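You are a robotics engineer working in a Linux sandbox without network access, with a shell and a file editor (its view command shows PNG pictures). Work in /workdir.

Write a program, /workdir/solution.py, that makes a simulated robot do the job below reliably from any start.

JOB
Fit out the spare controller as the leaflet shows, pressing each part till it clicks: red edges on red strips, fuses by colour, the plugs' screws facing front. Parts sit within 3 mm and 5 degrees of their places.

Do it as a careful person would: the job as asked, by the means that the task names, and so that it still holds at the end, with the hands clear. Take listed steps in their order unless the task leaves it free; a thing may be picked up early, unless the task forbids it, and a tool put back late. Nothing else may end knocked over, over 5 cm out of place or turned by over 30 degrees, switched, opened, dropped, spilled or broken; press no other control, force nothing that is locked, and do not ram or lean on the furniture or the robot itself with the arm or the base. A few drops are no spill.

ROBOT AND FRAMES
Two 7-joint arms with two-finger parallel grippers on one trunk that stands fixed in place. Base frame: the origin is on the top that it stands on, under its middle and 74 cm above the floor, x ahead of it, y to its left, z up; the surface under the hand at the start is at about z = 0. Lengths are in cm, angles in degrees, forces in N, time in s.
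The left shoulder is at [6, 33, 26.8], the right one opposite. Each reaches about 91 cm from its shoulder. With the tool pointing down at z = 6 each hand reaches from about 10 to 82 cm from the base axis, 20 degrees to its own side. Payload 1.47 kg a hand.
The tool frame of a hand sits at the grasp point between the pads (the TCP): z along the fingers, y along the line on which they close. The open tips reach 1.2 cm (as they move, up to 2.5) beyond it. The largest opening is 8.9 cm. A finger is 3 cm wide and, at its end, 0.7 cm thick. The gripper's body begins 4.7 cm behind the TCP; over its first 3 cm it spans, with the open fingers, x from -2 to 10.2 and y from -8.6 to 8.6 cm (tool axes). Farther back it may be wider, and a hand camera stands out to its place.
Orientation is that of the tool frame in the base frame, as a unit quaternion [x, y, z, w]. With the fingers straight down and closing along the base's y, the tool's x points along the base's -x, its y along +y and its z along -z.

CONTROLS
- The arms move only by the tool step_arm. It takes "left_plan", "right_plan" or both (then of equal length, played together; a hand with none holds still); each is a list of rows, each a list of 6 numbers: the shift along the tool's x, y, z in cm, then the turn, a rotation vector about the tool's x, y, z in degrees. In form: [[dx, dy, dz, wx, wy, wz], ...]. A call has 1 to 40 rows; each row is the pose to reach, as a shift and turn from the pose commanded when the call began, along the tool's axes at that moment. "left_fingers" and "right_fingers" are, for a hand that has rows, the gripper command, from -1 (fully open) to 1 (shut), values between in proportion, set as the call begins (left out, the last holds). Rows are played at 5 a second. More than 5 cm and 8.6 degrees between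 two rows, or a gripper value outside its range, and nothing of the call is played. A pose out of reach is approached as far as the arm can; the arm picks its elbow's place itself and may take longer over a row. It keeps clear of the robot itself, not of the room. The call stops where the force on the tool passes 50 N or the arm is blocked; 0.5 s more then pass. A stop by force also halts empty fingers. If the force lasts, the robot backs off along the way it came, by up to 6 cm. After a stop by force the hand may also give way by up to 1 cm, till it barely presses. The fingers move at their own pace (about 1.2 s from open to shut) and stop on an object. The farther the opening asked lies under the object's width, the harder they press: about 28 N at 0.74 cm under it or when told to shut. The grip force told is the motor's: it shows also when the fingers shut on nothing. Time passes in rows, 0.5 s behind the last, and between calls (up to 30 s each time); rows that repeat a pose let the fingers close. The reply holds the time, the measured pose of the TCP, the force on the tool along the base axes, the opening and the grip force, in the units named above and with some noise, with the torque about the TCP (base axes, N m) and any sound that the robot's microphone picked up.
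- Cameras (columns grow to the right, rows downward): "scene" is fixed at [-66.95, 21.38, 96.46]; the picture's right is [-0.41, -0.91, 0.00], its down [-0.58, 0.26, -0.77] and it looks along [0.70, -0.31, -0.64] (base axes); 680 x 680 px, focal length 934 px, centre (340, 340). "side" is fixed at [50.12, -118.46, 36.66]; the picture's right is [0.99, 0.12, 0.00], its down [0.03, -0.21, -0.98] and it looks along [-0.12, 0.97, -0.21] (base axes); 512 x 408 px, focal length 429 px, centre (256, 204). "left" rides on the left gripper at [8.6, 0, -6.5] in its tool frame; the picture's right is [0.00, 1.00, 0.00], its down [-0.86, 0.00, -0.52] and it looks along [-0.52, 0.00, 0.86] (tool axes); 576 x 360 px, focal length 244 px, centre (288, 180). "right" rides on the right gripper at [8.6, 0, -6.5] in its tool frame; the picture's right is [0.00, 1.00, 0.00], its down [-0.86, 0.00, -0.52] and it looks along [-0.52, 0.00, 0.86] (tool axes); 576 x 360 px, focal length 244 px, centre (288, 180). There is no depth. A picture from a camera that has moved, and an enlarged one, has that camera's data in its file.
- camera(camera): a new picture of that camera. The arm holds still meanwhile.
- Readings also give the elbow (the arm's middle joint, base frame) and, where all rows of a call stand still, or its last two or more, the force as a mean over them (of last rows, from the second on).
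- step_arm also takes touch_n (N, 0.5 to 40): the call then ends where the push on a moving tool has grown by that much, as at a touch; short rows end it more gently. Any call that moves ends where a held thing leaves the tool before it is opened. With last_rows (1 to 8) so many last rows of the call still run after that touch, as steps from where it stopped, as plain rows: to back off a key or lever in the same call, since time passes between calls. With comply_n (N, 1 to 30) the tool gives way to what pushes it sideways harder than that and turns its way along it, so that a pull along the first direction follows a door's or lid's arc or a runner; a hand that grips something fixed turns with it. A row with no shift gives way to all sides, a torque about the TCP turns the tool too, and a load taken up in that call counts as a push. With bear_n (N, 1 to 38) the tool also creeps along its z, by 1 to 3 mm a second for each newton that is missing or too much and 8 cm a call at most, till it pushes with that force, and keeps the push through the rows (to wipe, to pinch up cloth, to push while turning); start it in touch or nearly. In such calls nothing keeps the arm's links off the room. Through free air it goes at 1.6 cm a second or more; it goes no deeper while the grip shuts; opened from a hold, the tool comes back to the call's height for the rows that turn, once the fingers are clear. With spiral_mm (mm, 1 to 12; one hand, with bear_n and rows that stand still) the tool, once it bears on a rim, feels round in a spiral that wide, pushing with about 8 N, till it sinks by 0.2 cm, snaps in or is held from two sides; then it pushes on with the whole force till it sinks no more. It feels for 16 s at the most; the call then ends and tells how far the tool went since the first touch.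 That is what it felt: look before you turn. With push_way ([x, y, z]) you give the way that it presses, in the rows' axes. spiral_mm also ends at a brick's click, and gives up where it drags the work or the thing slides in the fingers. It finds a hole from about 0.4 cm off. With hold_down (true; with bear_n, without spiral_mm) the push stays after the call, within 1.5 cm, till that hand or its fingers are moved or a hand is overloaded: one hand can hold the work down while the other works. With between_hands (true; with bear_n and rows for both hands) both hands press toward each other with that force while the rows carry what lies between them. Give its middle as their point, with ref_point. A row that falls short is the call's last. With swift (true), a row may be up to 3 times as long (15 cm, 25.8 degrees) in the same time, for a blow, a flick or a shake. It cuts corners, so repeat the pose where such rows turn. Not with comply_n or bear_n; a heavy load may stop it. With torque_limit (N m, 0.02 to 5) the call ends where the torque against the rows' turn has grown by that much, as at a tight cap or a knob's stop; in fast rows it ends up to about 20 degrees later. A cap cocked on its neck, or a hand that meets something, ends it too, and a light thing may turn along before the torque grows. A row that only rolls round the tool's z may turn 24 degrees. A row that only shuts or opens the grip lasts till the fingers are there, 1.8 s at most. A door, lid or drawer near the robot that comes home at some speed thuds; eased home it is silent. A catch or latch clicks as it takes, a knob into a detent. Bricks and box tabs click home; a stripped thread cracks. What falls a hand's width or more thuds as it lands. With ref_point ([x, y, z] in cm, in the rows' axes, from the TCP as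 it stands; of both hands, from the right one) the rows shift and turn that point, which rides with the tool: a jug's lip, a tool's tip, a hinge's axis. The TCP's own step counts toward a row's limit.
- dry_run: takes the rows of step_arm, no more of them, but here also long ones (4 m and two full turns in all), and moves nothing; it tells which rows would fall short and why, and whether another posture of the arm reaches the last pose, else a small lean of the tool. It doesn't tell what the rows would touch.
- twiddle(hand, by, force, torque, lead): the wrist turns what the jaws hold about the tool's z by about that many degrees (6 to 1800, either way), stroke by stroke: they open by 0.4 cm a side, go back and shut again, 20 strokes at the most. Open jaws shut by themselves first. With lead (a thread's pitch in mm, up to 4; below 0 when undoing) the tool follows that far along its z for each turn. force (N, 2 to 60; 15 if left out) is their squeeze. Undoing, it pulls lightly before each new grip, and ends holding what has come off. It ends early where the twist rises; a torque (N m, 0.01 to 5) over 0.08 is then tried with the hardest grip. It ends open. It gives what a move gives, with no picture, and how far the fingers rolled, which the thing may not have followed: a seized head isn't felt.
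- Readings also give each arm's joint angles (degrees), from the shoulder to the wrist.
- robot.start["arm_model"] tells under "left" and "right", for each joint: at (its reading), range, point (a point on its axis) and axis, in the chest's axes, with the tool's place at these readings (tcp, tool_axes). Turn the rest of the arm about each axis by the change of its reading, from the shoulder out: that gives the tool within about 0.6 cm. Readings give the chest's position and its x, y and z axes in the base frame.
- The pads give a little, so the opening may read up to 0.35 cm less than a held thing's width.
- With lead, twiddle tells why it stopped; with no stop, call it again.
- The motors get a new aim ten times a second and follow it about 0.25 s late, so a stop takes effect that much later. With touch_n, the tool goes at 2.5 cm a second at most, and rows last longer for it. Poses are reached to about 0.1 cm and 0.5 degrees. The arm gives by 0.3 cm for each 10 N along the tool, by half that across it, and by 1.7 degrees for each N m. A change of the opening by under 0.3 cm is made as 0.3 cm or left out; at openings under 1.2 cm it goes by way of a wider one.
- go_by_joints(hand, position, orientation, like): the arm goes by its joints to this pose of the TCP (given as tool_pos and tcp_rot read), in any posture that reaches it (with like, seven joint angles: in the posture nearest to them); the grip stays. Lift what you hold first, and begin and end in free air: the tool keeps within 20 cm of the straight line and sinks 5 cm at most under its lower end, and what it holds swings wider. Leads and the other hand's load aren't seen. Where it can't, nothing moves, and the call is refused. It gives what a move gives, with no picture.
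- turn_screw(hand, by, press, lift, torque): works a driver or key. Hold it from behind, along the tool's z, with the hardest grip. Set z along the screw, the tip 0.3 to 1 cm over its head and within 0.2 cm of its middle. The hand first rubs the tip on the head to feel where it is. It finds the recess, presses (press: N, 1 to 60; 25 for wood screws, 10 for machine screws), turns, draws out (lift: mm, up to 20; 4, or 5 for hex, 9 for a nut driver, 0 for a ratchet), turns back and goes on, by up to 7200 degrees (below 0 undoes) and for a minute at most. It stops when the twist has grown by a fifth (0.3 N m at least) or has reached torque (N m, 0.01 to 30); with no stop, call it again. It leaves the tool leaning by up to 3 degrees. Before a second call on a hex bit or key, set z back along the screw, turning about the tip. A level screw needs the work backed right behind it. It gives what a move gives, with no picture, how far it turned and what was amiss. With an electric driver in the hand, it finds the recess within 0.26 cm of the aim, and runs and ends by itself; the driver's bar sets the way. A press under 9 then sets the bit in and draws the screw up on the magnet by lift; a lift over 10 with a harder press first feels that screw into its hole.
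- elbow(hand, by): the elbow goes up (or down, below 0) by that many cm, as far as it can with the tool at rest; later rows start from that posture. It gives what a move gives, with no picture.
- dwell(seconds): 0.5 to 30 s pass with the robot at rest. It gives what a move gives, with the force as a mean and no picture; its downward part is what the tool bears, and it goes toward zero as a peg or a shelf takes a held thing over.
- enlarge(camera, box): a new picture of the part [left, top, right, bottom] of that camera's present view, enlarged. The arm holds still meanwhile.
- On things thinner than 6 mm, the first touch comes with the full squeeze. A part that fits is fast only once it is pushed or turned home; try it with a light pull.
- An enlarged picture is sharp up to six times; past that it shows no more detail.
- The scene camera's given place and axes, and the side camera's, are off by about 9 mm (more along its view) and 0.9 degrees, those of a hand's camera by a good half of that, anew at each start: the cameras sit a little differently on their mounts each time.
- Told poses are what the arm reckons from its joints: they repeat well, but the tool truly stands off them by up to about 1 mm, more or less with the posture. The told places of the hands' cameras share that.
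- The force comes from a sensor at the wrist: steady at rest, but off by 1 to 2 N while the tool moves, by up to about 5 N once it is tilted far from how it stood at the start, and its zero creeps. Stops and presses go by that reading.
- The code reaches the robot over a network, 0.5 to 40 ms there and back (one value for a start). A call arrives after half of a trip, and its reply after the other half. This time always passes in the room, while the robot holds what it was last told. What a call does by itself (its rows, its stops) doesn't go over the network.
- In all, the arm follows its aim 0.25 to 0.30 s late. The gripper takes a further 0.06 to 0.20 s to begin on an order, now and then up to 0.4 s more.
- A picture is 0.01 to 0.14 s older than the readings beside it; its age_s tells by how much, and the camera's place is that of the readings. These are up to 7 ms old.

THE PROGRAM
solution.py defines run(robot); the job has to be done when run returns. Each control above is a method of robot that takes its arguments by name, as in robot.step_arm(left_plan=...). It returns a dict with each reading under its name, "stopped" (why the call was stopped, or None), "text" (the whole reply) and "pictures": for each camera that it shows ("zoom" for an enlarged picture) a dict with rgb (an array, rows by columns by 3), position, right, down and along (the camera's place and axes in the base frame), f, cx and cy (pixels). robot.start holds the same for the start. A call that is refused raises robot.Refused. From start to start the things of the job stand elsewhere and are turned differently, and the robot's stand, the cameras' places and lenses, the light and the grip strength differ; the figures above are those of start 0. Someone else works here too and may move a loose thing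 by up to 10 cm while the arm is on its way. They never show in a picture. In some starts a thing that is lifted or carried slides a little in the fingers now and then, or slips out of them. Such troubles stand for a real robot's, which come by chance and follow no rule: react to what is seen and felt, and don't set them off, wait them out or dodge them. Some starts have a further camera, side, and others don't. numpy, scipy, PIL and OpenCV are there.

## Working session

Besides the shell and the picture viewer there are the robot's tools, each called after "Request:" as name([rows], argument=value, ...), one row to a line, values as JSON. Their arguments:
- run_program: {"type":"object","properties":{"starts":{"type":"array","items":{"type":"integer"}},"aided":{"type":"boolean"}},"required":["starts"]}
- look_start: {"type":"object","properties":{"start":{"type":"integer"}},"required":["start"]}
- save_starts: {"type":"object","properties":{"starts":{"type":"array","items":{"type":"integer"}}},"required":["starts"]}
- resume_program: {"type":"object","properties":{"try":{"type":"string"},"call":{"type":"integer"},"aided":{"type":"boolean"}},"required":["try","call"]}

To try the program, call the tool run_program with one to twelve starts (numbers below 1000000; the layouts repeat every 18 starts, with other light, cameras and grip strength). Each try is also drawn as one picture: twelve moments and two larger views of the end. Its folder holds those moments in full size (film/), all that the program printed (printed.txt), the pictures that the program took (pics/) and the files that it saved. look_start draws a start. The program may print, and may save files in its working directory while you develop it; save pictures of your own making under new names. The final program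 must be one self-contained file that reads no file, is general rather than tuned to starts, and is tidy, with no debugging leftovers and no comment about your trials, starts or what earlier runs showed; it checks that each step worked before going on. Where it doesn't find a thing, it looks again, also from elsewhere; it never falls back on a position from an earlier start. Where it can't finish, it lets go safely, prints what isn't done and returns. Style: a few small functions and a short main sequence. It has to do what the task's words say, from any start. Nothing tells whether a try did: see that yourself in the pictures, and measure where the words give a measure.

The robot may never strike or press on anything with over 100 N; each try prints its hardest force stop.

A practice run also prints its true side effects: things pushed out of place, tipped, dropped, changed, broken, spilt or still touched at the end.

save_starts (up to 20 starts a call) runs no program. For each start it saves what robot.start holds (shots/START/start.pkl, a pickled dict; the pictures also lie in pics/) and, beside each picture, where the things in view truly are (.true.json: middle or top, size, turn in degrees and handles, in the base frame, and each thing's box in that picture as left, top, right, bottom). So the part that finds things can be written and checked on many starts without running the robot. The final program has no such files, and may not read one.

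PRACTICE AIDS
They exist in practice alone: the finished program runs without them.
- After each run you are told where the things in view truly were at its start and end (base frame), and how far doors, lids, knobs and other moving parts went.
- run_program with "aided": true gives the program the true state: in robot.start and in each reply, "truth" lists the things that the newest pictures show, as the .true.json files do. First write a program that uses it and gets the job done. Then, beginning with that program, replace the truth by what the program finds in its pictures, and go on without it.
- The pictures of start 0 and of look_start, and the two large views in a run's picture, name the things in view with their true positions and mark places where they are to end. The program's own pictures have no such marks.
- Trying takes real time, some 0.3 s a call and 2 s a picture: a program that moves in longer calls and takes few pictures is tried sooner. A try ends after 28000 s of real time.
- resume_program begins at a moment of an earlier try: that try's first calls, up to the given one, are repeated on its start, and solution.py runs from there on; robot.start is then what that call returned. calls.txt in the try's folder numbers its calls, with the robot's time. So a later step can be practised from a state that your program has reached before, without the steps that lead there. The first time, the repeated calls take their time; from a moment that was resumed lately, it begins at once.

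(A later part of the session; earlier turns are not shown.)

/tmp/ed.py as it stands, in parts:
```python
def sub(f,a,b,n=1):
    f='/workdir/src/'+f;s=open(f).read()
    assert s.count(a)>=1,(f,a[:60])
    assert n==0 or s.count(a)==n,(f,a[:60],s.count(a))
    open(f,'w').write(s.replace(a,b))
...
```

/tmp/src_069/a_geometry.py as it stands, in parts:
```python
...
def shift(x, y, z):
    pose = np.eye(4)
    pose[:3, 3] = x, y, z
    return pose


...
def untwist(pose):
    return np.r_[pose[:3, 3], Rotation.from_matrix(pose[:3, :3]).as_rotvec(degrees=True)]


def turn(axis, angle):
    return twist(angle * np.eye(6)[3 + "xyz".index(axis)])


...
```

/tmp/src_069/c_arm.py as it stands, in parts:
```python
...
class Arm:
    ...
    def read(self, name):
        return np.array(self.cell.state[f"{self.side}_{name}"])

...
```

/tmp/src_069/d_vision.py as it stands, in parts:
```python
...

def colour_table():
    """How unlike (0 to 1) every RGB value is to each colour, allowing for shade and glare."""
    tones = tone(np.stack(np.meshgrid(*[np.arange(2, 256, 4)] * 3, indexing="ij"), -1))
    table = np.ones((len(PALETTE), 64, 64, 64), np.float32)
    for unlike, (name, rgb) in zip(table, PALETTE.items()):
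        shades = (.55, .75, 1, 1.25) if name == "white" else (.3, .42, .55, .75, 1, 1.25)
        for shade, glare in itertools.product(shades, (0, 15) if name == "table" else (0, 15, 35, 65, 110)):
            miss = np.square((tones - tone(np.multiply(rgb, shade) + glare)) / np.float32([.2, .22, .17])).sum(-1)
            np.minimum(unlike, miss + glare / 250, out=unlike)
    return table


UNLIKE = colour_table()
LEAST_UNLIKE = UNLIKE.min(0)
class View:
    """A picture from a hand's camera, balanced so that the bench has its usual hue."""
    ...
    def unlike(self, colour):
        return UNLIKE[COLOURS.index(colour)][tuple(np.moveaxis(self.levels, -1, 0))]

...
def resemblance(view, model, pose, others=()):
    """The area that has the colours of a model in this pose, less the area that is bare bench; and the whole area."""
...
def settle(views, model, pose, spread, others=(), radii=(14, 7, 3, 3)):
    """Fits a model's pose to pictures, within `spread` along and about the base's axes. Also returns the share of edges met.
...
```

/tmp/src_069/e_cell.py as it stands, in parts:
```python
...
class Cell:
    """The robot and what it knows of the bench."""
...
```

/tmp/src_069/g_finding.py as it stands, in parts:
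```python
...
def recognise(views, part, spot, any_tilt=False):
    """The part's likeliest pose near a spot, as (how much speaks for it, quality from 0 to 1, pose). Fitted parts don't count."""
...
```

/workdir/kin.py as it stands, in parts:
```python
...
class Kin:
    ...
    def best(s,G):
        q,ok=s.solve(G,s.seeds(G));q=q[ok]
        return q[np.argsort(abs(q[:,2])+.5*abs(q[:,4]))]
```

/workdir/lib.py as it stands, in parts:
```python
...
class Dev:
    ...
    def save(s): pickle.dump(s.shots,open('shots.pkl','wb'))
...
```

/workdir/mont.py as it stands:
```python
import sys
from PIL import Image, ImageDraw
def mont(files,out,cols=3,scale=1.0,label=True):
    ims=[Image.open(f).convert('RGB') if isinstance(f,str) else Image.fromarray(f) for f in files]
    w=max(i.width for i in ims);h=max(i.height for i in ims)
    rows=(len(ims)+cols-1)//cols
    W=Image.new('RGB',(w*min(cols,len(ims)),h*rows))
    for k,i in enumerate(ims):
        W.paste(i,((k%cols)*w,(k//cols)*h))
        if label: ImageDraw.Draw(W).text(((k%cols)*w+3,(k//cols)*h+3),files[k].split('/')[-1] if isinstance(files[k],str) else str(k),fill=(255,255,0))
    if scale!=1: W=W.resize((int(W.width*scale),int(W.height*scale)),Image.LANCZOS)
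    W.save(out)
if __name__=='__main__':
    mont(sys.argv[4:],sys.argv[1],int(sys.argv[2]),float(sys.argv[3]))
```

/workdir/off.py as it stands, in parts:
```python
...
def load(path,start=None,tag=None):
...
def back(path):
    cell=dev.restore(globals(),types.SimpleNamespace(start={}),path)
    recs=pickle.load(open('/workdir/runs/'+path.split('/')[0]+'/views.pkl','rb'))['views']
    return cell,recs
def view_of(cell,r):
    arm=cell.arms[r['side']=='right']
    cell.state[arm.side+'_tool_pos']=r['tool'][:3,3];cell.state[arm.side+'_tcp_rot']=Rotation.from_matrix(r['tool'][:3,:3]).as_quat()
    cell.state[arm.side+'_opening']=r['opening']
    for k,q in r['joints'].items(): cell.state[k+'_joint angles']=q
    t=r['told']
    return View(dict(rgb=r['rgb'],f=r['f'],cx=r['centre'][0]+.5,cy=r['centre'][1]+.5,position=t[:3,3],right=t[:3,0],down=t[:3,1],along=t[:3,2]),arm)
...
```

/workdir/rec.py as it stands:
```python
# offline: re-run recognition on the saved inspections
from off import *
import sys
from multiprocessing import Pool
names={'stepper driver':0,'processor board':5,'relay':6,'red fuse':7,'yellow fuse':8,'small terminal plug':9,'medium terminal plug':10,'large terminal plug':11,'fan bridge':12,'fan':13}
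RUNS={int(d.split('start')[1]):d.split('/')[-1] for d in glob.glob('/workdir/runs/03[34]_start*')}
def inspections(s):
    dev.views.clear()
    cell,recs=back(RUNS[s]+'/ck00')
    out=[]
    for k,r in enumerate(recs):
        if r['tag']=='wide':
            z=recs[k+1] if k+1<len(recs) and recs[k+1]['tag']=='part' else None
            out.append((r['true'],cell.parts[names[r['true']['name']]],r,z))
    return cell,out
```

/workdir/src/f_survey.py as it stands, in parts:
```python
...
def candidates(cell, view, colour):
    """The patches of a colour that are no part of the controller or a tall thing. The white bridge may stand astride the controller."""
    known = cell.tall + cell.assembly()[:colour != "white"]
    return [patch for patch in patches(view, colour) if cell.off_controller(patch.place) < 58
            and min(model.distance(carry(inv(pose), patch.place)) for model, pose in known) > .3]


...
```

View /workdir/runs/069_start103/film.png

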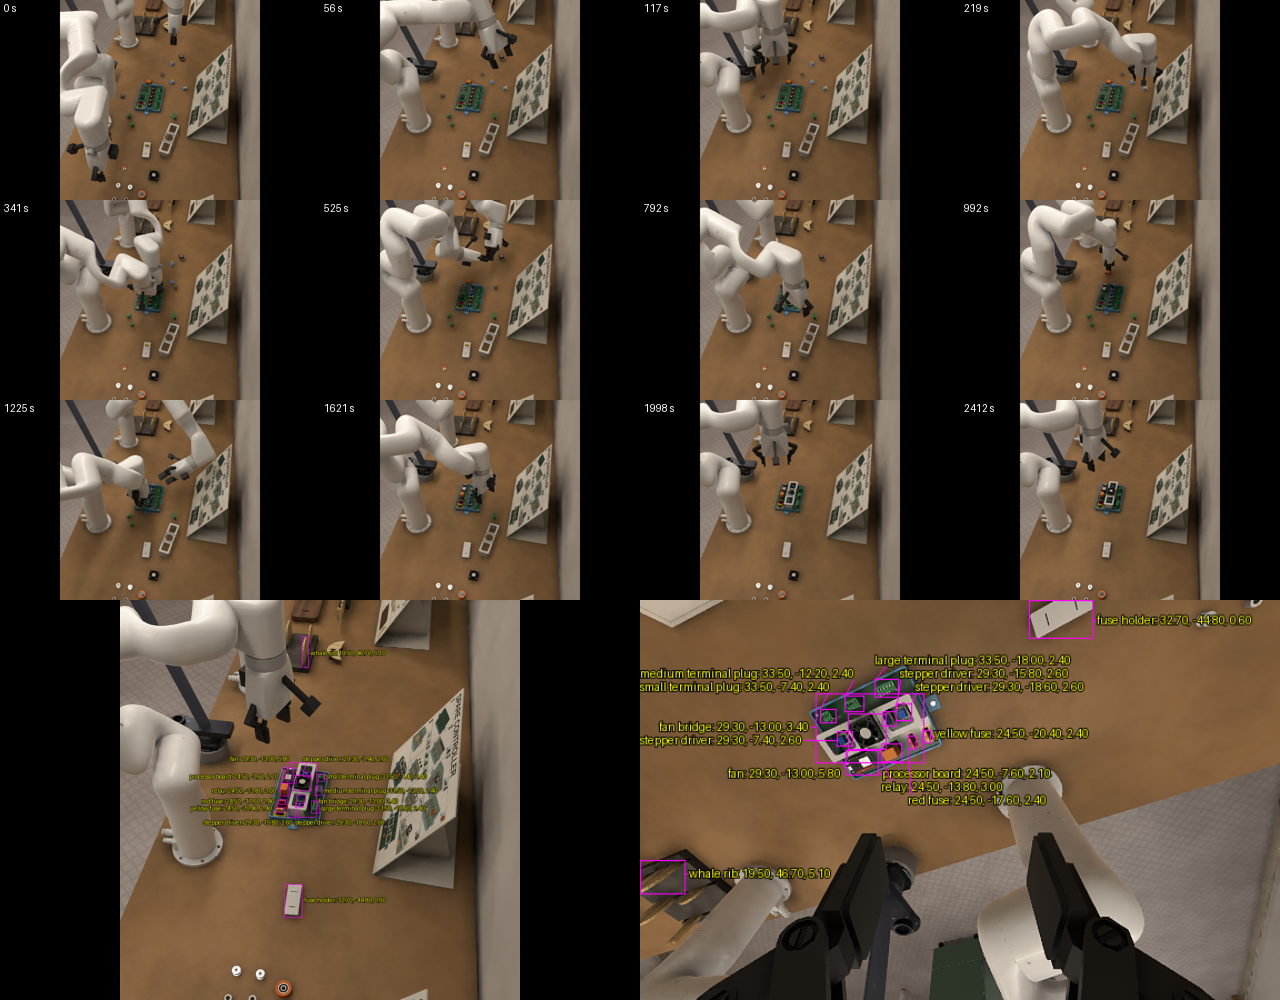

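```bash
cd /workdir && cat o.sh; python3 - <<'E'
import json,glob,numpy as np
fs=sorted(glob.glob('runs/069_start103/pics/*.json'),key=lambda f:int(f.split('/')[-1].split('_')[0]))
print(open(fs[-1]).read()[:700])
for f in fs:
    d=json.load(open(f)); n=int(f.split('/')[-1].split('_')[0])
    if n<1230: continue
    p=np.array(d['position']);a=np.array(d['along']);r=np.array(d['right']);dn=np.array(d['down'])
    w,h=576,360
    ray=a+r*(w/2-d['cx'])/d['f']+dn*(h/2-d['cy'])/d['f']
    g=p+ray*(1-p[2])/ray[2]
    if d['f']>500: print(f.split('/')[-1],'f %.0f'%d['f'],'at',g[:2].round(0),'from',p.round(0), '<<<' if np.hypot(g[0]-38,g[1]+57)<5 else '')
E
```

```text
#!/bin/bash
cd /workdir; export OMP_NUM_THREADS=1 OPENBLAS_NUM_THREADS=1; PYTHONPATH=$PYTHONPATH:/workdir python3 "$@"
{"position": [42.45, 5.65, 22.76], "right": [0.8222, -0.5692, 0.0044], "down": [-0.3313, -0.4723, 0.8168], "along": [-0.4628, -0.6731, -0.5769], "f": 1140.5, "cx": 285.7, "cy": 175.3, "age_s": 0.036}
1245_zoom.json f 843 at [21. 54.] from [19. 54. 25.] 
1247_zoom.json f 843 at [21. 53.] from [13. 67. 20.] 
1251_zoom.json f 843 at [ 6. 51.] from [ 4. 50. 25.] 
1253_zoom.json f 840 at [ 5. 50.] from [ 5. 65. 20.] 
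1257_zoom.json f 840 at [14. 51.] from [12. 50. 25.] 
1259_zoom.json f 840 at [14. 50.] from [14. 65. 20.] 
1263_zoom.json f 843 at [21. 43.] from [20. 43. 25.] 
1265_zoom.json f 843 at [21. 42.] from [28. 55. 20.] 
1269_zoom.json f 843 at [19. 47.] from [17. 48. 25.] 
1271_zoom.json f 843 at [19. 46.] from [19. 61. 20.] 
1285_zoom.json f 843 at [ 38. -56.] from [ 39. -54.  24.] <<<
1287_zoom.json f 835 at [ 38. -56.] from [ 31. -44.  19.] <<<
1293_zoom.json f 840 at [21. 51.] from [19. 52. 25.] 
1295_zoom.json f 843 at [21. 51.] from [13. 64. 20.] 
1301_zoom.json f 840 at [ 28. -22.] from [ 26. -20.  24.] 
1303_zoom.json f 840 at [ 28. -22.] from [ 43. -22.  19.] 
1307_zoom.json f 843 at [ 32. -22.] from [ 33. -25.  24.] 
1309_zoom.json f 840 at [ 32. -23.] from [ 39. -35.  19.] 
1315_zoom.json f 845 at [ 24. -22.] from [ 25. -24.  25.] 
1318_zoom.json f 840 at [ 23. -23.] from [ 45. -23.  14.] 
1372_zoom.json f 840 at [ 5. 46.] from [ 4. 44. 25.] 
1374_zoom.json f 840 at [ 5. 44.] from [ 5. 62. 18.] 
1378_zoom.json f 835 at [12. 53.] from [13. 51. 25.] 
1380_zoom.json f 843 at [13. 51.] from [20. 65. 20.] 
1387_zoom.json f 843 at [32. -4.] from [34. -4. 24.] 
1389_zoom.json f 843 at [32. -4.] from [ 39. -16.  19.] 
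1395_zoom.json f 843 at [25. -3.] from [24. -5. 25.] 
1397_zoom.json f 843 at [25. -3.] from [10. -3. 20.] 
1454_zoom.json f 843 at [ 38. -56.] from [ 38. -54.  24.] <<<
1456_zoom.json f 840 at [ 38. -56.] from [ 38. -42.  19.] <<<
1461_zoom.json f 573 at [ 39. -57.] from [ 47. -57.  14.] <<<
1474_zoom.json f 510 at [ 21. -13.] from [ 38. -13.  20.] 
1479_zoom.json f 535 at [ 26. -13.] from [ 38. -13.  16.] 
1480_zoom.json f 1140 at [ 25. -20.] from [42.  6. 23.] 
1482_zoom.json f 535 at [ 26. -13.] from [ 38. -13.  16.] 
1483_zoom.json f 1140 at [ 25. -20.] from [42.  6. 23.] 
1496_zoom.json f 669 at [ 27. -13.] from [ 38. -13.  20.] 
1497_zoom.json f 1140 at [ 25. -20.] from [42.  6. 23.] 
1508_zoom.json f 690 at [ 27. -13.] from [ 38. -13.  20.] 
1509_zoom.json f 1140 at [ 25. -20.] from [42.  6. 23.] 
```

```bash
cd /workdir && python3 - <<'E'
from PIL import Image
ns=[1284,1285,1287,1453,1454,1456]
im=Image.new('RGB',(576*3,720))
for k,n in enumerate(ns):
    im.paste(Image.open(f'runs/069_start103/pics/{n}_zoom.png').resize((576,360)),(576*(k%3),360*(k//3)))
im.save('v/fan103.png')
E
cat off.py | head -60
```

```text
# offline helpers: load the built pieces and saved views
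import glob,pickle,sys,types,numpy as np,cv2
sys.path.insert(0,'/workdir')
import dev
from mont import mont
exec('\n\n'.join(open(f).read() for f in sorted(glob.glob('/workdir/src/*.py'))),globals())
def load(path,start=None,tag=None):
    d=pickle.load(open(path if path.endswith('pkl') else path+'/views.pkl','rb'))
    s=int(path.split('start')[-1].split('/')[0])%18
    st=pickle.load(open(f'/workdir/shots/{s}/start.pkl','rb'))
    cell=Cell(types.SimpleNamespace(start=st))
    out=[]
    for r in d['views']:
        if tag and r['tag']!=tag: continue
        arm=cell.arms[r['side']=='right'];arm.mount=r['mount']
        cell.state[arm.side+'_tool_pos']=r['tool'][:3,3];cell.state[arm.side+'_tcp_rot']=Rotation.from_matrix(r['tool'][:3,:3]).as_quat()
        cell.state[arm.side+'_opening']=r['opening']
        for k,q in r['joints'].items(): cell.state[k+'_joint angles']=q
        t=r['told']
        v=View(dict(rgb=r['rgb'],f=r['f'],cx=r['centre'][0]+.5,cy=r['centre'][1]+.5,position=t[:3,3],right=t[:3,0],down=t[:3,1],along=t[:3,2]),arm)
        v.rec=r;out.append(v)
    return cell,out,d
def draw(v,m,T,others=(),im=None,col=(255,0,255),sp=3,world=True):
    im=v.rgb.copy() if im is None else im
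    if world: T=inv(v.pose)@T;others=[(a,inv(v.pose)@b) for a,b in others]
    for p in outline(v,m,T,others,sp)[1]: im[int(round(p[1])),int(round(p[0]))]=col
    return im
def world(path='010_start0'):
    d=pickle.load(open(f'/workdir/runs/{path}/setup.pkl','rb'))
    st=dict(d['start']);cell=Cell(types.SimpleNamespace(start=st))
    cell.board=d['board'];cell.tall+=[(Model(m),p) for m,p in d['walls'][1:]]
    return cell
def back(path):
    cell=dev.restore(globals(),types.SimpleNamespace(start={}),path)
    recs=pickle.load(open('/workdir/runs/'+path.split('/')[0]+'/views.pkl','rb'))['views']
    return cell,recs
def view_of(cell,r):
    arm=cell.arms[r['side']=='right']
    cell.state[arm.side+'_tool_pos']=r['tool'][:3,3];cell.state[arm.side+'_tcp_rot']=Rotation.from_matrix(r['tool'][:3,:3]).as_quat()
    cell.state[arm.side+'_opening']=r['opening']
    for k,q in r['joints'].items(): cell.state[k+'_joint angles']=q
    t=r['told']
    return View(dict(rgb=r['rgb'],f=r['f'],cx=r['centre'][0]+.5,cy=r['centre'][1]+.5,position=t[:3,3],right=t[:3,0],down=t[:3,1],along=t[:3,2]),arm)
dev.P=print
```

View /workdir/v/fan103.png

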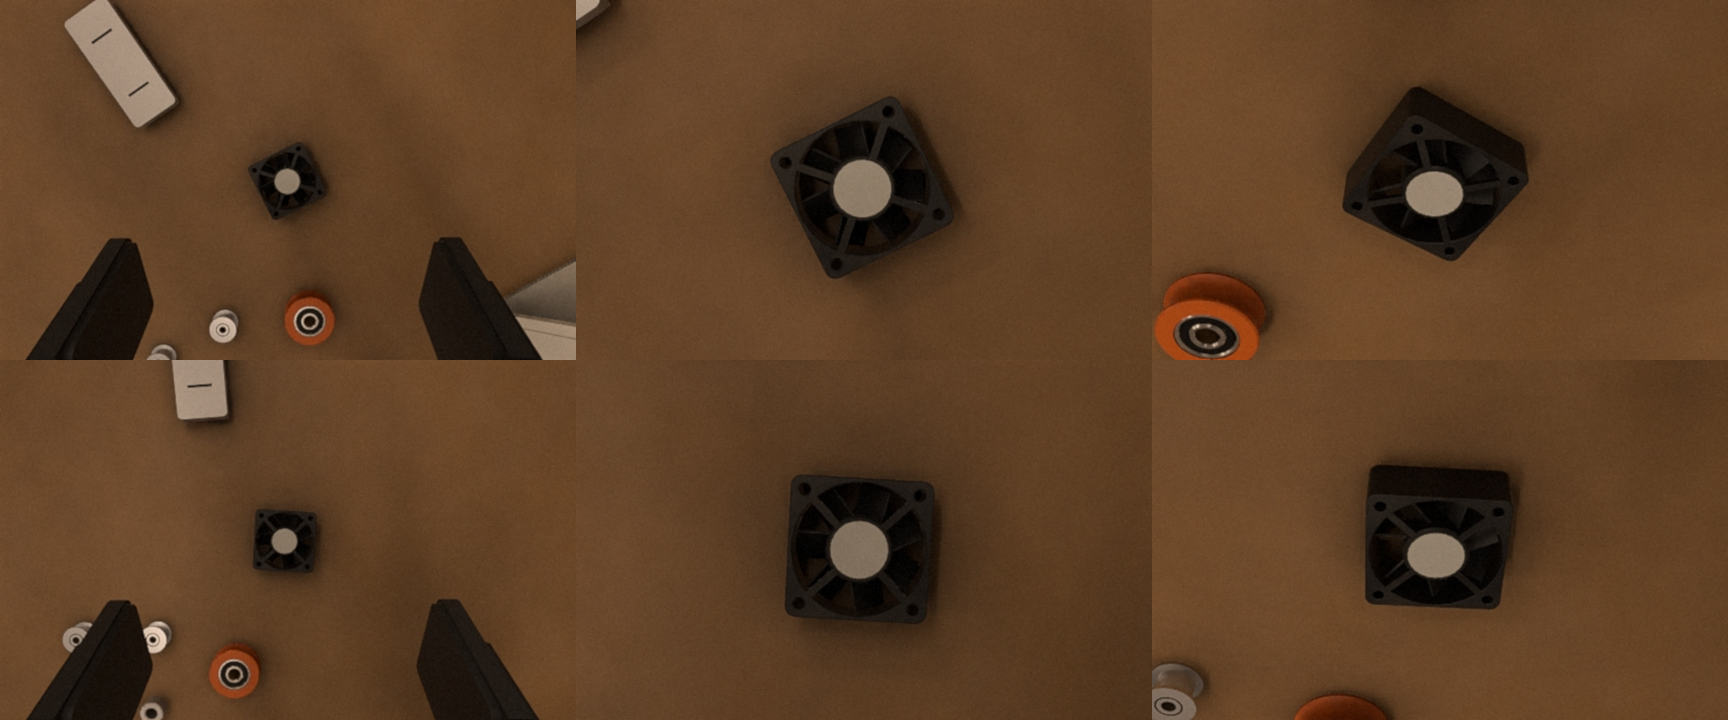

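```bash
cd /workdir && cat > t13.py <<'E'
from off import *
import json
from PIL import Image
def pic(run,n):
    f=glob.glob(f'runs/{run}/pics/*{n}_*.json'); f=[x for x in f if int(x.split('/')[-1].split('_')[0])==n][0]
    d=json.load(open(f)); d['rgb']=np.array(Image.open(f[:-4]+'png').convert('RGB')); return d
def setup(run):
    s=int(run.split('start')[-1])%18
    st=pickle.load(open(f'/workdir/shots/{s}/start.pkl','rb'))
    cell=Cell(types.SimpleNamespace(start=st))
    fs=sorted(glob.glob(f'runs/{run}/pics/*.json'),key=lambda f:int(f.split('/')[-1].split('_')[0]))
    for arm in cell.arms:
        f=[x for x in fs if arm.side in x.split('/')[-1] and int(x.split('/')[-1].split('_')[0])>0][0]
        View(pic(run,int(f.split('/')[-1].split('_')[0])),arm); print(f,arm.balance)
    return cell
if __name__=='__main__':
    run='069_start103';cell=setup(run);cell.board=shift(28.5,-13,0)@turn('z',-90)
    arm=cell.arms[1];fan=cell.parts[-1]
    for ns in ((1284,1285,1287),(1453,1454,1456)):
        ov,*V=[View(pic(run,n),arm) for n in ns]
        near=candidates(cell,ov,'black');print(near,fan.area)
        spot=max([p for p in near if norm(p.place-[38,-56,1])<3],key=lambda p:p.area).place
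        for W in (V,V[:1],V[1:]):
            e,q,pose=recognise(W,fan,spot)
            print(len(W),e,q,untwist(pose),[np.round(resemblance(v,fan.model,pose),1) for v in W], settle(W,fan.model,pose,[.3,.3,.1,2,2,8])[1])
        v=V[0];print('fan rgb',np.percentile(v.rgb[130:240,240:330].reshape(-1,3),[10,30,50,70],axis=0),'bench',np.median(v.rgb[:60].reshape(-1,3),0))
        Image.fromarray(np.hstack([np.uint8(np.clip(255*(v.unlike('table')-v.unlike('black')),0,255)) for v in V]+[np.uint8(255*v.unlike('black')) for v in V])).save(f'v/lk{ns[0]}.png')
E
./o.sh t13.py; grep -h "^inspect.* fan quality" runs/06[3-6]*/dbg.txt | awk '{print $(NF-2)}' | sort -n | tr '\n' ' '; echo;  grep -h "^inspect.* processor board quality" runs/06[3-6]*/dbg.txt | awk '{print $(NF-2)}' | sort -n | tr '\n' ' '
```

```text
runs/069_start103/pics/012_left.json [1.161 1.22  1.383]
runs/069_start103/pics/006_right.json [1.151 1.259 1.43 ]
[Sighting(colour='black', place=array([ 38.378, -56.341,   1.   ]), area=np.float64(8.362541592360603)), Sighting(colour='black', place=array([ 34.722, -65.115,   1.   ]), area=np.float64(0.3779965538075677))] 13.865250000000001
  guess fan [ 38.2 -56.4  -0.1   2.5  -0.5  -3.4] share 0.38 alike 4.03 of 34.53
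  guess fan [ 38.2 -56.4  -0.1   1.6  -2.3  86.6] share 0.38 alike 4.01 of 34.54
  guess fan [ 38.2 -56.4  -0.1  -0.7  -3.9 176.6] share 0.39 alike 4.02 of 34.53
  guess fan [ 38.2 -56.4  -0.1   2.4   1.6 -93.3] share 0.38 alike 4.04 of 34.53
  guess fan [  38.2  -56.5    1.4 -177.4    5.2   -0.7] share 0.38 alike 2.83 of 34.56
  guess fan [  38.2  -56.5    1.4 -129.9 -122.5   -3.3] share 0.38 alike 2.83 of 34.56
  guess fan [ 38.2 -56.5   1.4   5.3 179.4   4. ] share 0.38 alike 2.83 of 34.56
  guess fan [  38.2  -56.5    1.4 -122.   129.4    2.3] share 0.38 alike 2.83 of 34.56
2 0.6140413794725857 0.1511343587836691 [ 38.167 -56.399  -0.071  -0.713  -3.938 176.568] [array([ 2.8, 17.1]), array([ 1.2, 17.4])] 0.43174946
  guess fan [ 38.3 -56.4  -0.1   0.6  -0.2  -3.4] share 0.42 alike 3.18 of 16.93
  guess fan [ 38.3 -56.4  -0.1   0.3  -0.6  86.6] share 0.42 alike 3.17 of 16.94
  guess fan [ 38.3 -56.4  -0.1  -0.2  -0.9 176.6] share 0.42 alike 3.17 of 16.94
  guess fan [ 38.3 -56.4  -0.1   0.6   0.4 -93.4] share 0.42 alike 3.18 of 16.93
  guess fan [  38.3  -56.4    1.4 -179.4    5.4   -0.2] share 0.42 alike 2.34 of 16.94
  guess fan [  38.3  -56.4    1.4 -130.8 -123.2   -0.7] share 0.42 alike 2.34 of 16.94
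  guess fan [ 38.3 -56.4   1.4   5.4 179.8   0.8] share 0.42 alike 2.34 of 16.94
  guess fan [  38.3  -56.4    1.4 -123.1  130.7    0.5] share 0.42 alike 2.34 of 16.94
1 0.5705624585934256 0.2635171384254156 [ 38.258 -56.388  -0.058   0.599  -0.153  -3.391] [array([ 3.2, 16.9])] 0.41182134
  guess fan [ 38.  -56.4  -0.    2.6  -1.7  -2.4] share 0.50 alike 1.27 of 17.41
  guess fan [ 38.  -56.4  -0.    0.8  -3.3  87.5] share 0.50 alike 1.27 of 17.41
  guess fan [ 38.  -56.4  -0.   -2.6  -4.1 177.5] share 0.50 alike 1.27 of 17.41
  guess fan [ 38.  -56.4  -0.    3.4   0.8 -92.4] share 0.50 alike 1.27 of 17.41
  guess fan [  37.9  -56.5    1.5 -177.3    3.8   -2.6] share 0.51 alike 0.65 of 17.46
  guess fan [  37.9  -56.5    1.5 -129.4 -124.    -4.8] share 0.51 alike 0.65 of 17.46
  guess fan [ 37.9 -56.5   1.5   3.8 178.2   4.1] share 0.51 alike 0.65 of 17.46
  guess fan [  37.9  -56.5    1.5 -122.4  127.7    1.1] share 0.51 alike 0.65 of 17.46
1 0.3172779348121249 0.12085746503356344 [ 37.996 -56.394  -0.013   2.628  -1.655  -2.448] [array([ 1.3, 17.4])] 0.49078962
fan rgb [[ 4.  2.  1.]
 [10.  7.  5.]
 [23. 16. 11.]
 [42. 35. 29.]] bench [102.  69.  41.]
[Sighting(colour='black', place=array([ 38.204, -56.329,   1.   ]), area=np.float64(8.141854216149344))] 13.865250000000001
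  guess fan [ 38.1 -56.4  -0.1   3.9  -0.3  -3.7] share 0.47 alike 6.50 of 33.44
  guess fan [ 38.1 -56.4  -0.1   2.8  -3.2  86.2] share 0.47 alike 6.50 of 33.44
  guess fan [ 38.1 -56.4  -0.1  -0.4  -6.  176.1] share 0.47 alike 6.56 of 33.44
  guess fan [ 38.1 -56.4  -0.1   3.3   2.9 -93.7] share 0.47 alike 6.56 of 33.44
  guess fan [  38.1  -56.5    1.4 -175.7    5.8   -0.5] share 0.45 alike 5.07 of 33.47
  guess fan [  38.1  -56.5    1.4 -129.4 -121.1   -4.9] share 0.45 alike 5.07 of 33.47
  guess fan [ 38.1 -56.5   1.4   5.9 179.5   6.5] share 0.45 alike 5.07 of 33.47
  guess fan [  38.1  -56.5    1.4 -120.8  129.1    4.2] share 0.45 alike 5.07 of 33.47
2 1.4501326738535645 0.30510611614466093 [ 38.095 -56.392  -0.1     2.83   -3.246  86.221] [array([ 3.4, 17.2]), array([ 3.1, 16.3])] 0.50925636
  guess fan [ 38.1 -56.4  -0.    0.5  -0.   -3.5] share 0.44 alike 3.52 of 16.99
  guess fan [ 38.1 -56.4  -0.    0.4  -0.4  86.5] share 0.44 alike 3.52 of 16.99
  guess fan [ 38.1 -56.4  -0.   -0.   -0.8 176.5] share 0.44 alike 3.52 of 16.99
  guess fan [ 38.1 -56.4  -0.    0.4   0.4 -93.5] share 0.44 alike 3.52 of 16.99
  guess fan [  38.1  -56.4    1.5 -179.5    5.4   -0.1] share 0.44 alike 2.82 of 16.99
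  guess fan [  38.1  -56.4    1.5 -130.9 -123.2   -0.5] share 0.44 alike 2.82 of 16.99
  guess fan [ 38.1 -56.4   1.5   5.4 179.9   0.6] share 0.44 alike 2.82 of 16.99
  guess fan [  38.1  -56.4    1.5 -123.2  130.8    0.4] share 0.44 alike 2.82 of 16.99
1 0.6836332469181374 0.30271200810219345 [ 38.096 -56.415  -0.048   0.508  -0.022  -3.456] [array([ 3.5, 17. ])] 0.42628747
  guess fan [ 38.  -56.4  -0.    1.5  -1.8  82.7] share 0.36 alike 2.90 of 16.46
  guess fan [ 38.  -56.4  -0.   -0.3  -3.3 172.7] share 0.36 alike 2.91 of 16.46
  guess fan [ 38.  -56.4  -0.    1.9   1.6 -97.3] share 0.36 alike 2.90 of 16.46
  guess fan [ 38.  -56.4  -0.    2.2  -0.2  -7.3] share 0.36 alike 2.90 of 16.46
  guess fan [  38.1  -56.5    1.5 -178.7    5.5   -0.7] share 0.42 alike 2.07 of 16.54
  guess fan [  38.1  -56.5    1.5 -130.7 -122.9   -1.8] share 0.42 alike 2.07 of 16.54
  guess fan [ 38.1 -56.5   1.5   5.6 179.5   1.9] share 0.42 alike 2.07 of 16.54
  guess fan [  38.1  -56.5    1.5 -122.5  130.3    0.9] share 0.42 alike 2.07 of 16.54
1 0.3819279492031794 0.21239851733422274 [ 38.013 -56.414  -0.037  -0.28   -3.277 172.669] [array([ 2.9, 16.5])] 0.5591744
fan rgb [[ 4.  2.  1.]
 [ 9.  6.  4.]
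 [20. 15. 10.]
 [35. 29. 24.]] bench [94. 63. 37.]
0.00 0.01 0.10 0.12 0.15 0.18 0.63 0.72 0.73 0.73 0.73 0.74 0.74 0.75 0.75 0.75 0.75 0.75 0.76 0.76 0.76 0.76 0.76 0.76 0.76 0.77 0.77 0.77 0.77 0.78 0.78 0.78 0.78 0.78 0.78 0.78 0.78 0.79 0.79 0.79 0.79 0.79 0.79 0.79 0.79 0.80 0.80 0.80 0.80 0.80 0.80 0.80 0.80 0.81 0.81 0.81 0.81 0.81 0.82 0.82 0.82 0.82 0.83 0.83 0.83 0.83 
0.00 0.04 0.07 0.13 0.14 0.15 0.17 0.70 0.75 0.76 0.79 0.80 0.80 0.80 0.81 0.82 0.82 0.82 0.82 0.82 0.83 0.84 0.84 0.84 0.84 0.84 0.84 0.85 0.85 0.85 0.85 0.85 0.86 0.88 0.88 0.88 0.88 0.89 0.89 0.90 0.90 0.91 
```

```bash
cd /workdir && grep -n "dev.keep" src/*.py | cut -c1-220; cat rec2.py | head -50; python3 - <<'E'
import pickle,collections
d=pickle.load(open('/workdir/runs/066_start96/views.pkl','rb'))['views']
print(collections.Counter(r['tag'] for r in d)); print([k for k in d[-1]])
E
```

```text
src/f_survey.py:98:            dev.keep(view, 'calib')  # dev
src/g_finding.py:71:    [dev.keep(view, 'part', part=part.name, spot=spot, second=k) for k, view in enumerate(views)]  # dev
src/g_finding.py:96:    dev.keep(overview, 'wide', part=part.name, spot=spot)  # dev
src/g_finding.py:117:    arm and dev.keep(cell.reference, 'ref')  # dev
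src/g_finding.py:128:    dev.keep(overview, 'again', part=part.name)  # dev
src/h_handling.py:156:    dev.keep(view, 'hover', part=part.name, pose=pose)  # dev
from rec import *
import time
dev.P=lambda *a:None
def job(s):
    cell,ins=inspections(s);out=[]
    for t,part,w,z in ins:
        if not z: continue
        v=view_of(cell,z);t0=time.process_time();res=[]
        for rival in {o.area:o for o in reversed(cell.parts) if o.colour==part.colour}.values():
            for rest in rival.rests:
                for g in guesses(v,rival.model,rest,z['spot'],4):
                    pose,share=settle([v],rival.model,g,[.3,.3,.1,2,2,8],cell.assembly()[:1])
                    alike,area=resemblance(v,rival.model,pose)
                    res.append((share,alike,area,cell.parts.index(rival),pose))
        out.append((s,t,cell.parts.index(part),res,time.process_time()-t0))
    return out
if __name__=='__main__':
    with Pool(2) as p: r=sum(p.map(job,range(18),1),[])
    pickle.dump(r,open('/workdir/v/rec.pkl','wb'))
Counter({'part': 58, 'survey': 30, 'wide': 30, 'hover': 21, 'ref': 15, 'calib': 10, 'again': 1})
['tag', 'rgb', 'f', 'centre', 'told', 'tool', 'side', 'mount', 'opening', 'joints', 'truth', 'fitted', 'part', 'pose']
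```

```bash
cd /workdir && python3 - <<'E'
import sys;sys.path.insert(0,'/workdir')
from ed import *
sub('d_vision.py','''        shades = (.55, .75, 1, 1.25) if name == "white" else (.3, .42, .55, .75, 1, 1.25)
''','''        darkest = dict(white=.55, black=0).get(name, .3)
        shades = [shade for shade in (.06, .18, .3, .42, .55, .75, 1, 1.25) if shade >= darkest]
''')
E
./o.sh t13.py | grep -v guess
cat > t14.py <<'E'
import off
from off import *
from multiprocessing import Pool
dev.P=lambda *a:None
NEW=off.UNLIKE.copy()
src=open('/tmp/src_069/d_vision.py').read()
g=dict(vars(off)); exec(src[src.index('def colour_table'):src.index('UNLIKE = ')],g); OLD=g['colour_table']()
def use(T): off.UNLIKE=T; off.LEAST_UNLIKE=T.min(0)
def job(run):
    cell,recs=back(run+'/ck13'); out=[]
    names={p.name:p for p in cell.parts}
    groups=[]
    for r in recs:
        if r['tag']=='part':
            if r['second']==0: groups.append([r])
            else: groups[-1].append(r)
    for gr in groups:
        part=names[gr[0]['part']]
        if part.colour!='black' and part.name!='stepper driver 1': continue
        for p,f in zip(cell.parts,gr[0]['fitted']): p.fitted=f
        V=[view_of(cell,r) for r in gr]; res=[]
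        for T in (OLD,NEW):
            use(T)
            rivals={o.area:o for o in reversed(cell.parts) if o.colour==part.colour and not o.fitted}
            (e,q,pose),best=max(((recognise(V,r,gr[0]['spot']),r) for r in rivals.values()),key=lambda p:p[0][0])
            res.append((q,best.name[:9],pose,e))
        d=untwist(inv(res[0][2])@res[1][2])
        out.append('%s %-9s at %s old %.2f %s %.1f new %.2f %s %.1f dpos %.2f drot %.0f'%(run,part.name[:9],gr[0]['spot'][:2].round(),res[0][0],res[0][1],res[0][3],res[1][0],res[1][1],res[1][3],norm(d[:3]),norm(d[3:])))
    n=[]
    for T in (OLD,NEW):
        use(T)
        for p in cell.parts: p.fitted=False
        V=[view_of(cell,r) for r in recs if r['tag']=='survey'][:30]
        n.append({c:sum(len(candidates(cell,v,c)) for v in V) for c in ('black','blue','red','green')})
    out.append('   cands %s'%n)
    return out
if __name__=='__main__':
    runs=[r.split('/')[1] for r in sorted(glob.glob('runs/06[56]_start*/ck13.pkl'))]
    with Pool(2) as p:
        for o in p.imap(job,runs): print('\n'.join(o),flush=True)
E
timeout 560 ./o.sh t14.py
```

```text
runs/069_start103/pics/012_left.json [1.161 1.22  1.383]
runs/069_start103/pics/006_right.json [1.151 1.259 1.43 ]
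[Sighting(colour='black', place=array([ 38.328, -56.39 ,   1.   ]), area=np.float64(9.581951348259574)), Sighting(colour='black', place=array([ 34.722, -65.115,   1.   ]), area=np.float64(0.3779965538075677))] 13.865250000000001
2 0.8046262697171651 0.2049164125041 [ 38.16  -56.394  -0.06   -0.04   -4.056 176.393] [array([ 3.9, 17.1]), array([ 1.8, 17.4])] 0.38454986
1 0.7490031865527174 0.3429307588101175 [ 38.262 -56.384  -0.045   0.299  -0.574  86.55 ] [array([ 4.1, 16.9])] 0.42389706
1 0.47235970615368744 0.17922870124351198 [ 37.996 -56.396  -0.015   3.354   0.768 -92.434] [array([ 1.9, 17.4])] 0.4511666
fan rgb [[ 4.  2.  1.]
 [10.  7.  5.]
 [23. 16. 11.]
 [42. 35. 29.]] bench [102.  69.  41.]
[Sighting(colour='black', place=array([ 38.157, -56.371,   1.   ]), area=np.float64(10.011153273585112))] 13.865250000000001
2 1.8199832785206966 0.3961635352180185 [ 38.088 -56.449  -0.114  -0.106  -2.618 176.323] [array([ 4.9, 17. ]), array([ 3.9, 16.5])] 0.54630077
1 0.9194597461515001 0.41540665690513023 [ 38.098 -56.415  -0.044   0.327  -0.388  86.395] [array([ 4.9, 17. ])] 0.42635313
1 0.5844839861023488 0.2817235780865594 [ 38.119 -56.489   0.009   1.112  -0.486  -3.508] [array([ 3.4, 16.6])] 0.479874
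fan rgb [[ 4.  2.  1.]
 [ 9.  6.  4.]
 [20. 15. 10.]
 [35. 29. 24.]] bench [94. 63. 37.]
065_start86 stepper d at [25.  3.] old 0.71 stepper d 2.4 new 0.71 stepper d 2.4 dpos 0.00 drot 0
065_start86 processor at [ 30. -36.] old 0.79 fan 9.0 new 0.79 fan 10.7 dpos 0.00 drot 0
065_start86 processor at [15. 11.] old 0.85 processor 12.5 new 0.85 processor 12.5 dpos 0.00 drot 0
065_start86 fan       at [ 30. -36.] old 0.80 fan 8.8 new 0.80 fan 10.3 dpos 0.00 drot 0
   cands [{'black': 81, 'blue': 35, 'red': 10, 'green': 30}, {'black': 80, 'blue': 35, 'red': 10, 'green': 30}]
065_start88 stepper d at [42. -8.] old 0.76 stepper d 2.7 new 0.76 stepper d 2.7 dpos 0.00 drot 0
065_start88 processor at [49. 10.] old 0.88 processor 15.1 new 0.88 processor 15.1 dpos 0.00 drot 0
065_start88 fan       at [ 38. -55.] old 0.81 fan 9.7 new 0.81 fan 10.9 dpos 0.00 drot 0
   cands [{'black': 67, 'blue': 29, 'red': 13, 'green': 29}, {'black': 67, 'blue': 29, 'red': 13, 'green': 29}]
065_start89 stepper d at [37.  1.] old 0.83 stepper d 2.2 new 0.83 stepper d 2.2 dpos 0.00 drot 0
065_start89 processor at [13. -2.] old 0.85 processor 13.4 new 0.85 processor 13.4 dpos 0.00 drot 0
065_start89 processor at [ 38. -44.] old 0.76 fan 8.3 new 0.76 fan 9.6 dpos 0.00 drot 0
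065_start89 processor at [ 32. -23.] old 0.15 fan 0.4 new 0.15 fan 0.4 dpos 0.00 drot 0
065_start89 processor at [ 74. -43.] old 0.12 fan 0.3 new 0.12 fan 0.3 dpos 0.00 drot 0
065_start89 processor at [21. 52.] old 0.07 processor 0.1 new 0.08 processor 0.1 dpos 0.00 drot 0
065_start89 processor at [13. -3.] old 0.85 processor 13.1 new 0.85 processor 13.1 dpos 0.00 drot 0
065_start89 processor at [21.  8.] old 0.79 processor 12.2 new 0.79 processor 12.2 dpos 0.00 drot 0
065_start89 fan       at [ 38. -44.] old 0.75 fan 8.5 new 0.75 fan 9.8 dpos 0.00 drot 0
   cands [{'black': 65, 'blue': 34, 'red': 7, 'green': 32}, {'black': 65, 'blue': 34, 'red': 7, 'green': 32}]
065_start90 stepper d at [ 27. -32.] old 0.88 stepper d 2.8 new 0.88 stepper d 2.8 dpos 0.00 drot 0
065_start90 processor at [ 41. -37.] old 0.74 fan 7.6 new 0.74 fan 9.0 dpos 0.00 drot 0
065_start90 processor at [37. -7.] old 0.82 processor 13.1 new 0.82 processor 13.1 dpos 0.00 drot 0
065_start90 fan       at [ 41. -37.] old 0.75 fan 8.1 new 0.75 fan 9.6 dpos 0.00 drot 0
065_start90 fan       at [ 46. -31.] old 0.76 fan 8.1 new 0.76 fan 9.7 dpos 0.00 drot 0
   cands [{'black': 93, 'blue': 39, 'red': 13, 'green': 31}, {'black': 93, 'blue': 39, 'red': 13, 'green': 31}]
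065_start91 stepper d at [ 18. -12.] old 0.65 stepper d 1.8 new 0.65 stepper d 1.8 dpos 0.00 drot 0
065_start91 processor at [ 22. -48.] old 0.83 fan 9.4 new 0.83 fan 10.9 dpos 0.00 drot 0
065_start91 processor at [24.  9.] old 0.84 processor 12.8 new 0.84 processor 12.8 dpos 0.00 drot 0
065_start91 fan       at [ 22. -48.] old 0.82 fan 9.3 new 0.82 fan 10.8 dpos 0.00 drot 0
   cands [{'black': 71, 'blue': 35, 'red': 6, 'green': 39}, {'black': 71, 'blue': 35, 'red': 6, 'green': 39}]
065_start92 stepper d at [ 22. -21.] old 0.79 stepper d 2.8 new 0.79 stepper d 2.8 dpos 0.00 drot 0
065_start92 processor at [ 43. -15.] old 0.84 processor 12.8 new 0.84 processor 12.8 dpos 0.00 drot 0
065_start92 fan       at [ 29. -43.] old 0.79 fan 8.1 new 0.79 fan 9.3 dpos 0.00 drot 0
   cands [{'black': 97, 'blue': 40, 'red': 17, 'green': 33}, {'black': 97, 'blue': 40, 'red': 17, 'green': 33}]
065_start93 stepper d at [ 46. -20.] old 0.71 stepper d 2.5 new 0.71 stepper d 2.5 dpos 0.00 drot 0
065_start93 processor at [ 58. -37.] old 0.81 fan 10.8 new 0.81 fan 11.5 dpos 0.00 drot 0
065_start93 processor at [37. -8.] old 0.90 processor 15.5 new 0.90 processor 15.5 dpos 0.00 drot 0
065_start93 fan       at [ 58. -37.] old 0.83 fan 11.1 new 0.83 fan 12.1 dpos 0.00 drot 0
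   cands [{'black': 74, 'blue': 50, 'red': 12, 'green': 27}, {'black': 74, 'blue': 50, 'red': 12, 'green': 27}]
066_start100 stepper d at [ 41. -16.] old 0.66 stepper d 2.1 new 0.66 stepper d 2.1 dpos 0.00 drot 0
066_start100 stepper d at [40. -9.] old 0.79 stepper d 1.8 new 0.79 stepper d 1.8 dpos 0.00 drot 0
066_start100 processor at [ 15. -39.] old 0.73 fan 6.5 new 0.73 fan 7.3 dpos 0.00 drot 0
066_start100 processor at [ 35. -13.] old 0.15 processor 0.1 new 0.15 processor 0.1 dpos 0.00 drot 0
066_start100 processor at [44. 15.] old 0.90 processor 15.6 new 0.90 processor 15.7 dpos 0.00 drot 0
066_start100 fan       at [ 15. -39.] old 0.76 fan 6.7 new 0.76 fan 7.5 dpos 0.00 drot 0
066_start100 fan       at [21.  6.] old 0.77 fan 7.4 new 0.77 fan 8.0 dpos 0.00 drot 0
   cands [{'black': 65, 'blue': 43, 'red': 16, 'green': 31}, {'black': 65, 'blue': 43, 'red': 16, 'green': 31}]
066_start87 stepper d at [28. 17.] old 0.67 stepper d 2.1 new 0.67 stepper d 2.1 dpos 0.00 drot 0
066_start87 processor at [11.  7.] old 0.01 fan 0.0 new 0.01 fan 0.0 dpos 0.00 drot 0
066_start87 fan       at [11.  7.] old 0.14 processor 0.0 new 0.14 processor 0.0 dpos 0.00 drot 0
066_start87 processor at [ 15. -26.] old 0.76 fan 7.6 new 0.76 fan 8.3 dpos 0.00 drot 0
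066_start87 processor at [28. 41.] old 0.80 processor 11.4 new 0.80 processor 11.4 dpos 0.00 drot 0
066_start87 fan       at [ 15. -26.] old 0.77 fan 7.5 new 0.77 fan 8.1 dpos 0.00 drot 0
066_start87 fan       at [ 24. -12.] old 0.75 fan 7.2 new 0.75 fan 9.7 dpos 0.00 drot 0
   cands [{'black': 59, 'blue': 39, 'red': 8, 'green': 22}, {'black': 59, 'blue': 39, 'red': 8, 'green': 22}]
066_start94 stepper d at [ 22. -28.] old 0.66 stepper d 1.6 new 0.66 stepper d 1.6 dpos 0.00 drot 0
066_start94 processor at [ 41. -10.] old 0.84 processor 13.7 new 0.84 processor 13.7 dpos 0.00 drot 0
066_start94 fan       at [ 66. -28.] old 0.82 fan 10.1 new 0.82 fan 13.8 dpos 0.00 drot 0
   cands [{'black': 98, 'blue': 42, 'red': 14, 'green': 29}, {'black': 98, 'blue': 42, 'red': 14, 'green': 29}]
```

```bash
cd /workdir && cat > t15.py <<'E'
from t13 import *
run='069_start103';cell=setup(run);arm=cell.arms[1]
rows=[]
for n in (1285,1287,1456):
    v=View(pic(run,n),arm);c=(slice(70,290),slice(180,400))
    lk=v.unlike('table')-v.unlike('black')
    col=np.uint8(np.dstack([np.clip(-lk,0,1),np.clip(lk,0,1),0*lk])*255)
    rows.append(np.hstack([np.uint8(np.clip(v.rgb*arm.balance*2.5,0,255))[c],col[c],np.uint8(255*np.dstack([v.unlike('black')]*3))[c],np.uint8(255*np.dstack([v.unlike('table')]*3))[c]]))
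    sm=cv2.GaussianBlur(v.rgb.astype(np.float32),(0,0),.7)*arm.balance
    m=(lk<0)&(sm.sum(2)<130); print(n,m.sum(),np.percentile(sm[m],[10,50,90],axis=0).round())
Image.fromarray(np.vstack(rows)).save('v/lk.png')
E
./o.sh t15.py
```

```text
runs/069_start103/pics/012_left.json [1.161 1.22  1.383]
runs/069_start103/pics/006_right.json [1.151 1.259 1.43 ]
1285 4193 [[26. 18. 12.]
 [38. 27. 18.]
 [54. 40. 29.]]
1287 4687 [[25. 17. 11.]
 [37. 28. 19.]
 [48. 37. 27.]]
1456 1954 [[28. 21. 14.]
 [42. 33. 23.]
 [56. 40. 29.]]
```

View /workdir/v/lk.png

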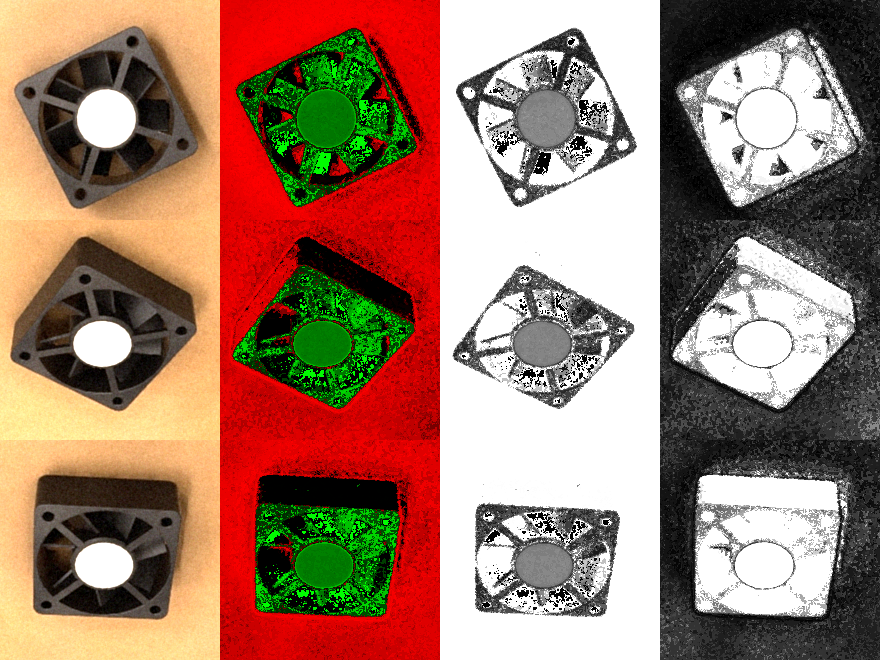

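```bash
cd /workdir && python3 - <<'E'
import glob,re,numpy as np
rows=[]
for f in sorted(glob.glob('runs/0[456]*_start*/dbg.txt')):
    g=[]
    for l in open(f):
        m=re.match(r'  guess (.*?) \[(.*?)\] share (\S+) alike (\S+) of (\S+)',l)
        if m: g.append((m.group(1),*map(float,m.groups()[2:]))); continue
        if l.startswith('inspect') and g:
            b=max(g,key=lambda x:x[1]**2*x[2])
            if b[0] in('fan','processor board'):
                q=lambda c:b[1]*np.clip(b[2]/(b[3]+.1)/c,0,1)
                rows.append((q(.3),q(.15),b[1],b[2]/(b[3]+.1),b[0],f[5:17],l[:45]))
        g=[]
rows.sort()
lo=[r for r in rows if r[0]<.66]
print(len(rows),len(lo))
for r in lo:
    if r[1]>.2: print('%.2f -> %.2f share %.2f like %.2f'%r[:4],*r[4:])
for n in('fan','processor board'): print(n,np.percentile([r[3] for r in rows if r[0]>.5 and r[4]==n],[0,2,10,50,100]).round(2))
E
```

```text
228 35
0.13 -> 0.26 share 0.35 like 0.11 fan 058_start57/ inspect right [ 26.2 -25.6   1. ] fan quality
0.13 -> 0.27 share 0.34 like 0.12 fan 058_start57/ inspect right [ 26.2 -25.6   1. ] fan quality
0.14 -> 0.27 share 0.27 like 0.16 fan 058_start57/ inspect right [ 31.  -16.5   1. ] fan quality
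0.15 -> 0.29 share 0.40 like 0.11 fan 065_start89/ inspect right [ 32.3 -22.5   1. ] fan quality
0.17 -> 0.27 share 0.27 like 0.19 processor board 058_start57/ inspect right [ 31.  -16.5   1. ] processor b
0.25 -> 0.37 share 0.37 like 0.20 processor board 058_start57/ inspect right [ 41.7 -19.8   1. ] processor b
0.29 -> 0.54 share 0.54 like 0.16 fan 058_start57/ inspect right [ 27.2 -20.3   1. ] fan quality
0.33 -> 0.33 share 0.33 like 0.33 processor board 059_start69/ inspect right [11.5  6.5  1. ] processor boar
0.39 -> 0.44 share 0.44 like 0.27 processor board 040_start45/ inspect right [ 35.5 -13.4   1. ] processor b
0.53 -> 0.76 share 0.76 like 0.21 fan 045_start47/ inspect left [ 13.1 -23.1   1. ] fan quality 
0.55 -> 0.76 share 0.76 like 0.22 fan 045_start47/ inspect left [ 13.1 -23.1   1. ] fan quality 
0.63 -> 0.69 share 0.69 like 0.27 fan 064_start80/ inspect left [ 14.5 -24.1   1. ] fan quality 
0.64 -> 0.64 share 0.64 like 0.40 fan 040_start44/ inspect left [ 14.4 -24.2   1. ] fan quality 
0.66 -> 0.77 share 0.77 like 0.26 fan 059_start69/ inspect right [ 15.2 -25.8   1. ] fan quality
fan [0.21 0.26 0.3  0.38 0.48]
processor board [0.6  0.6  0.63 0.67 0.72]
```

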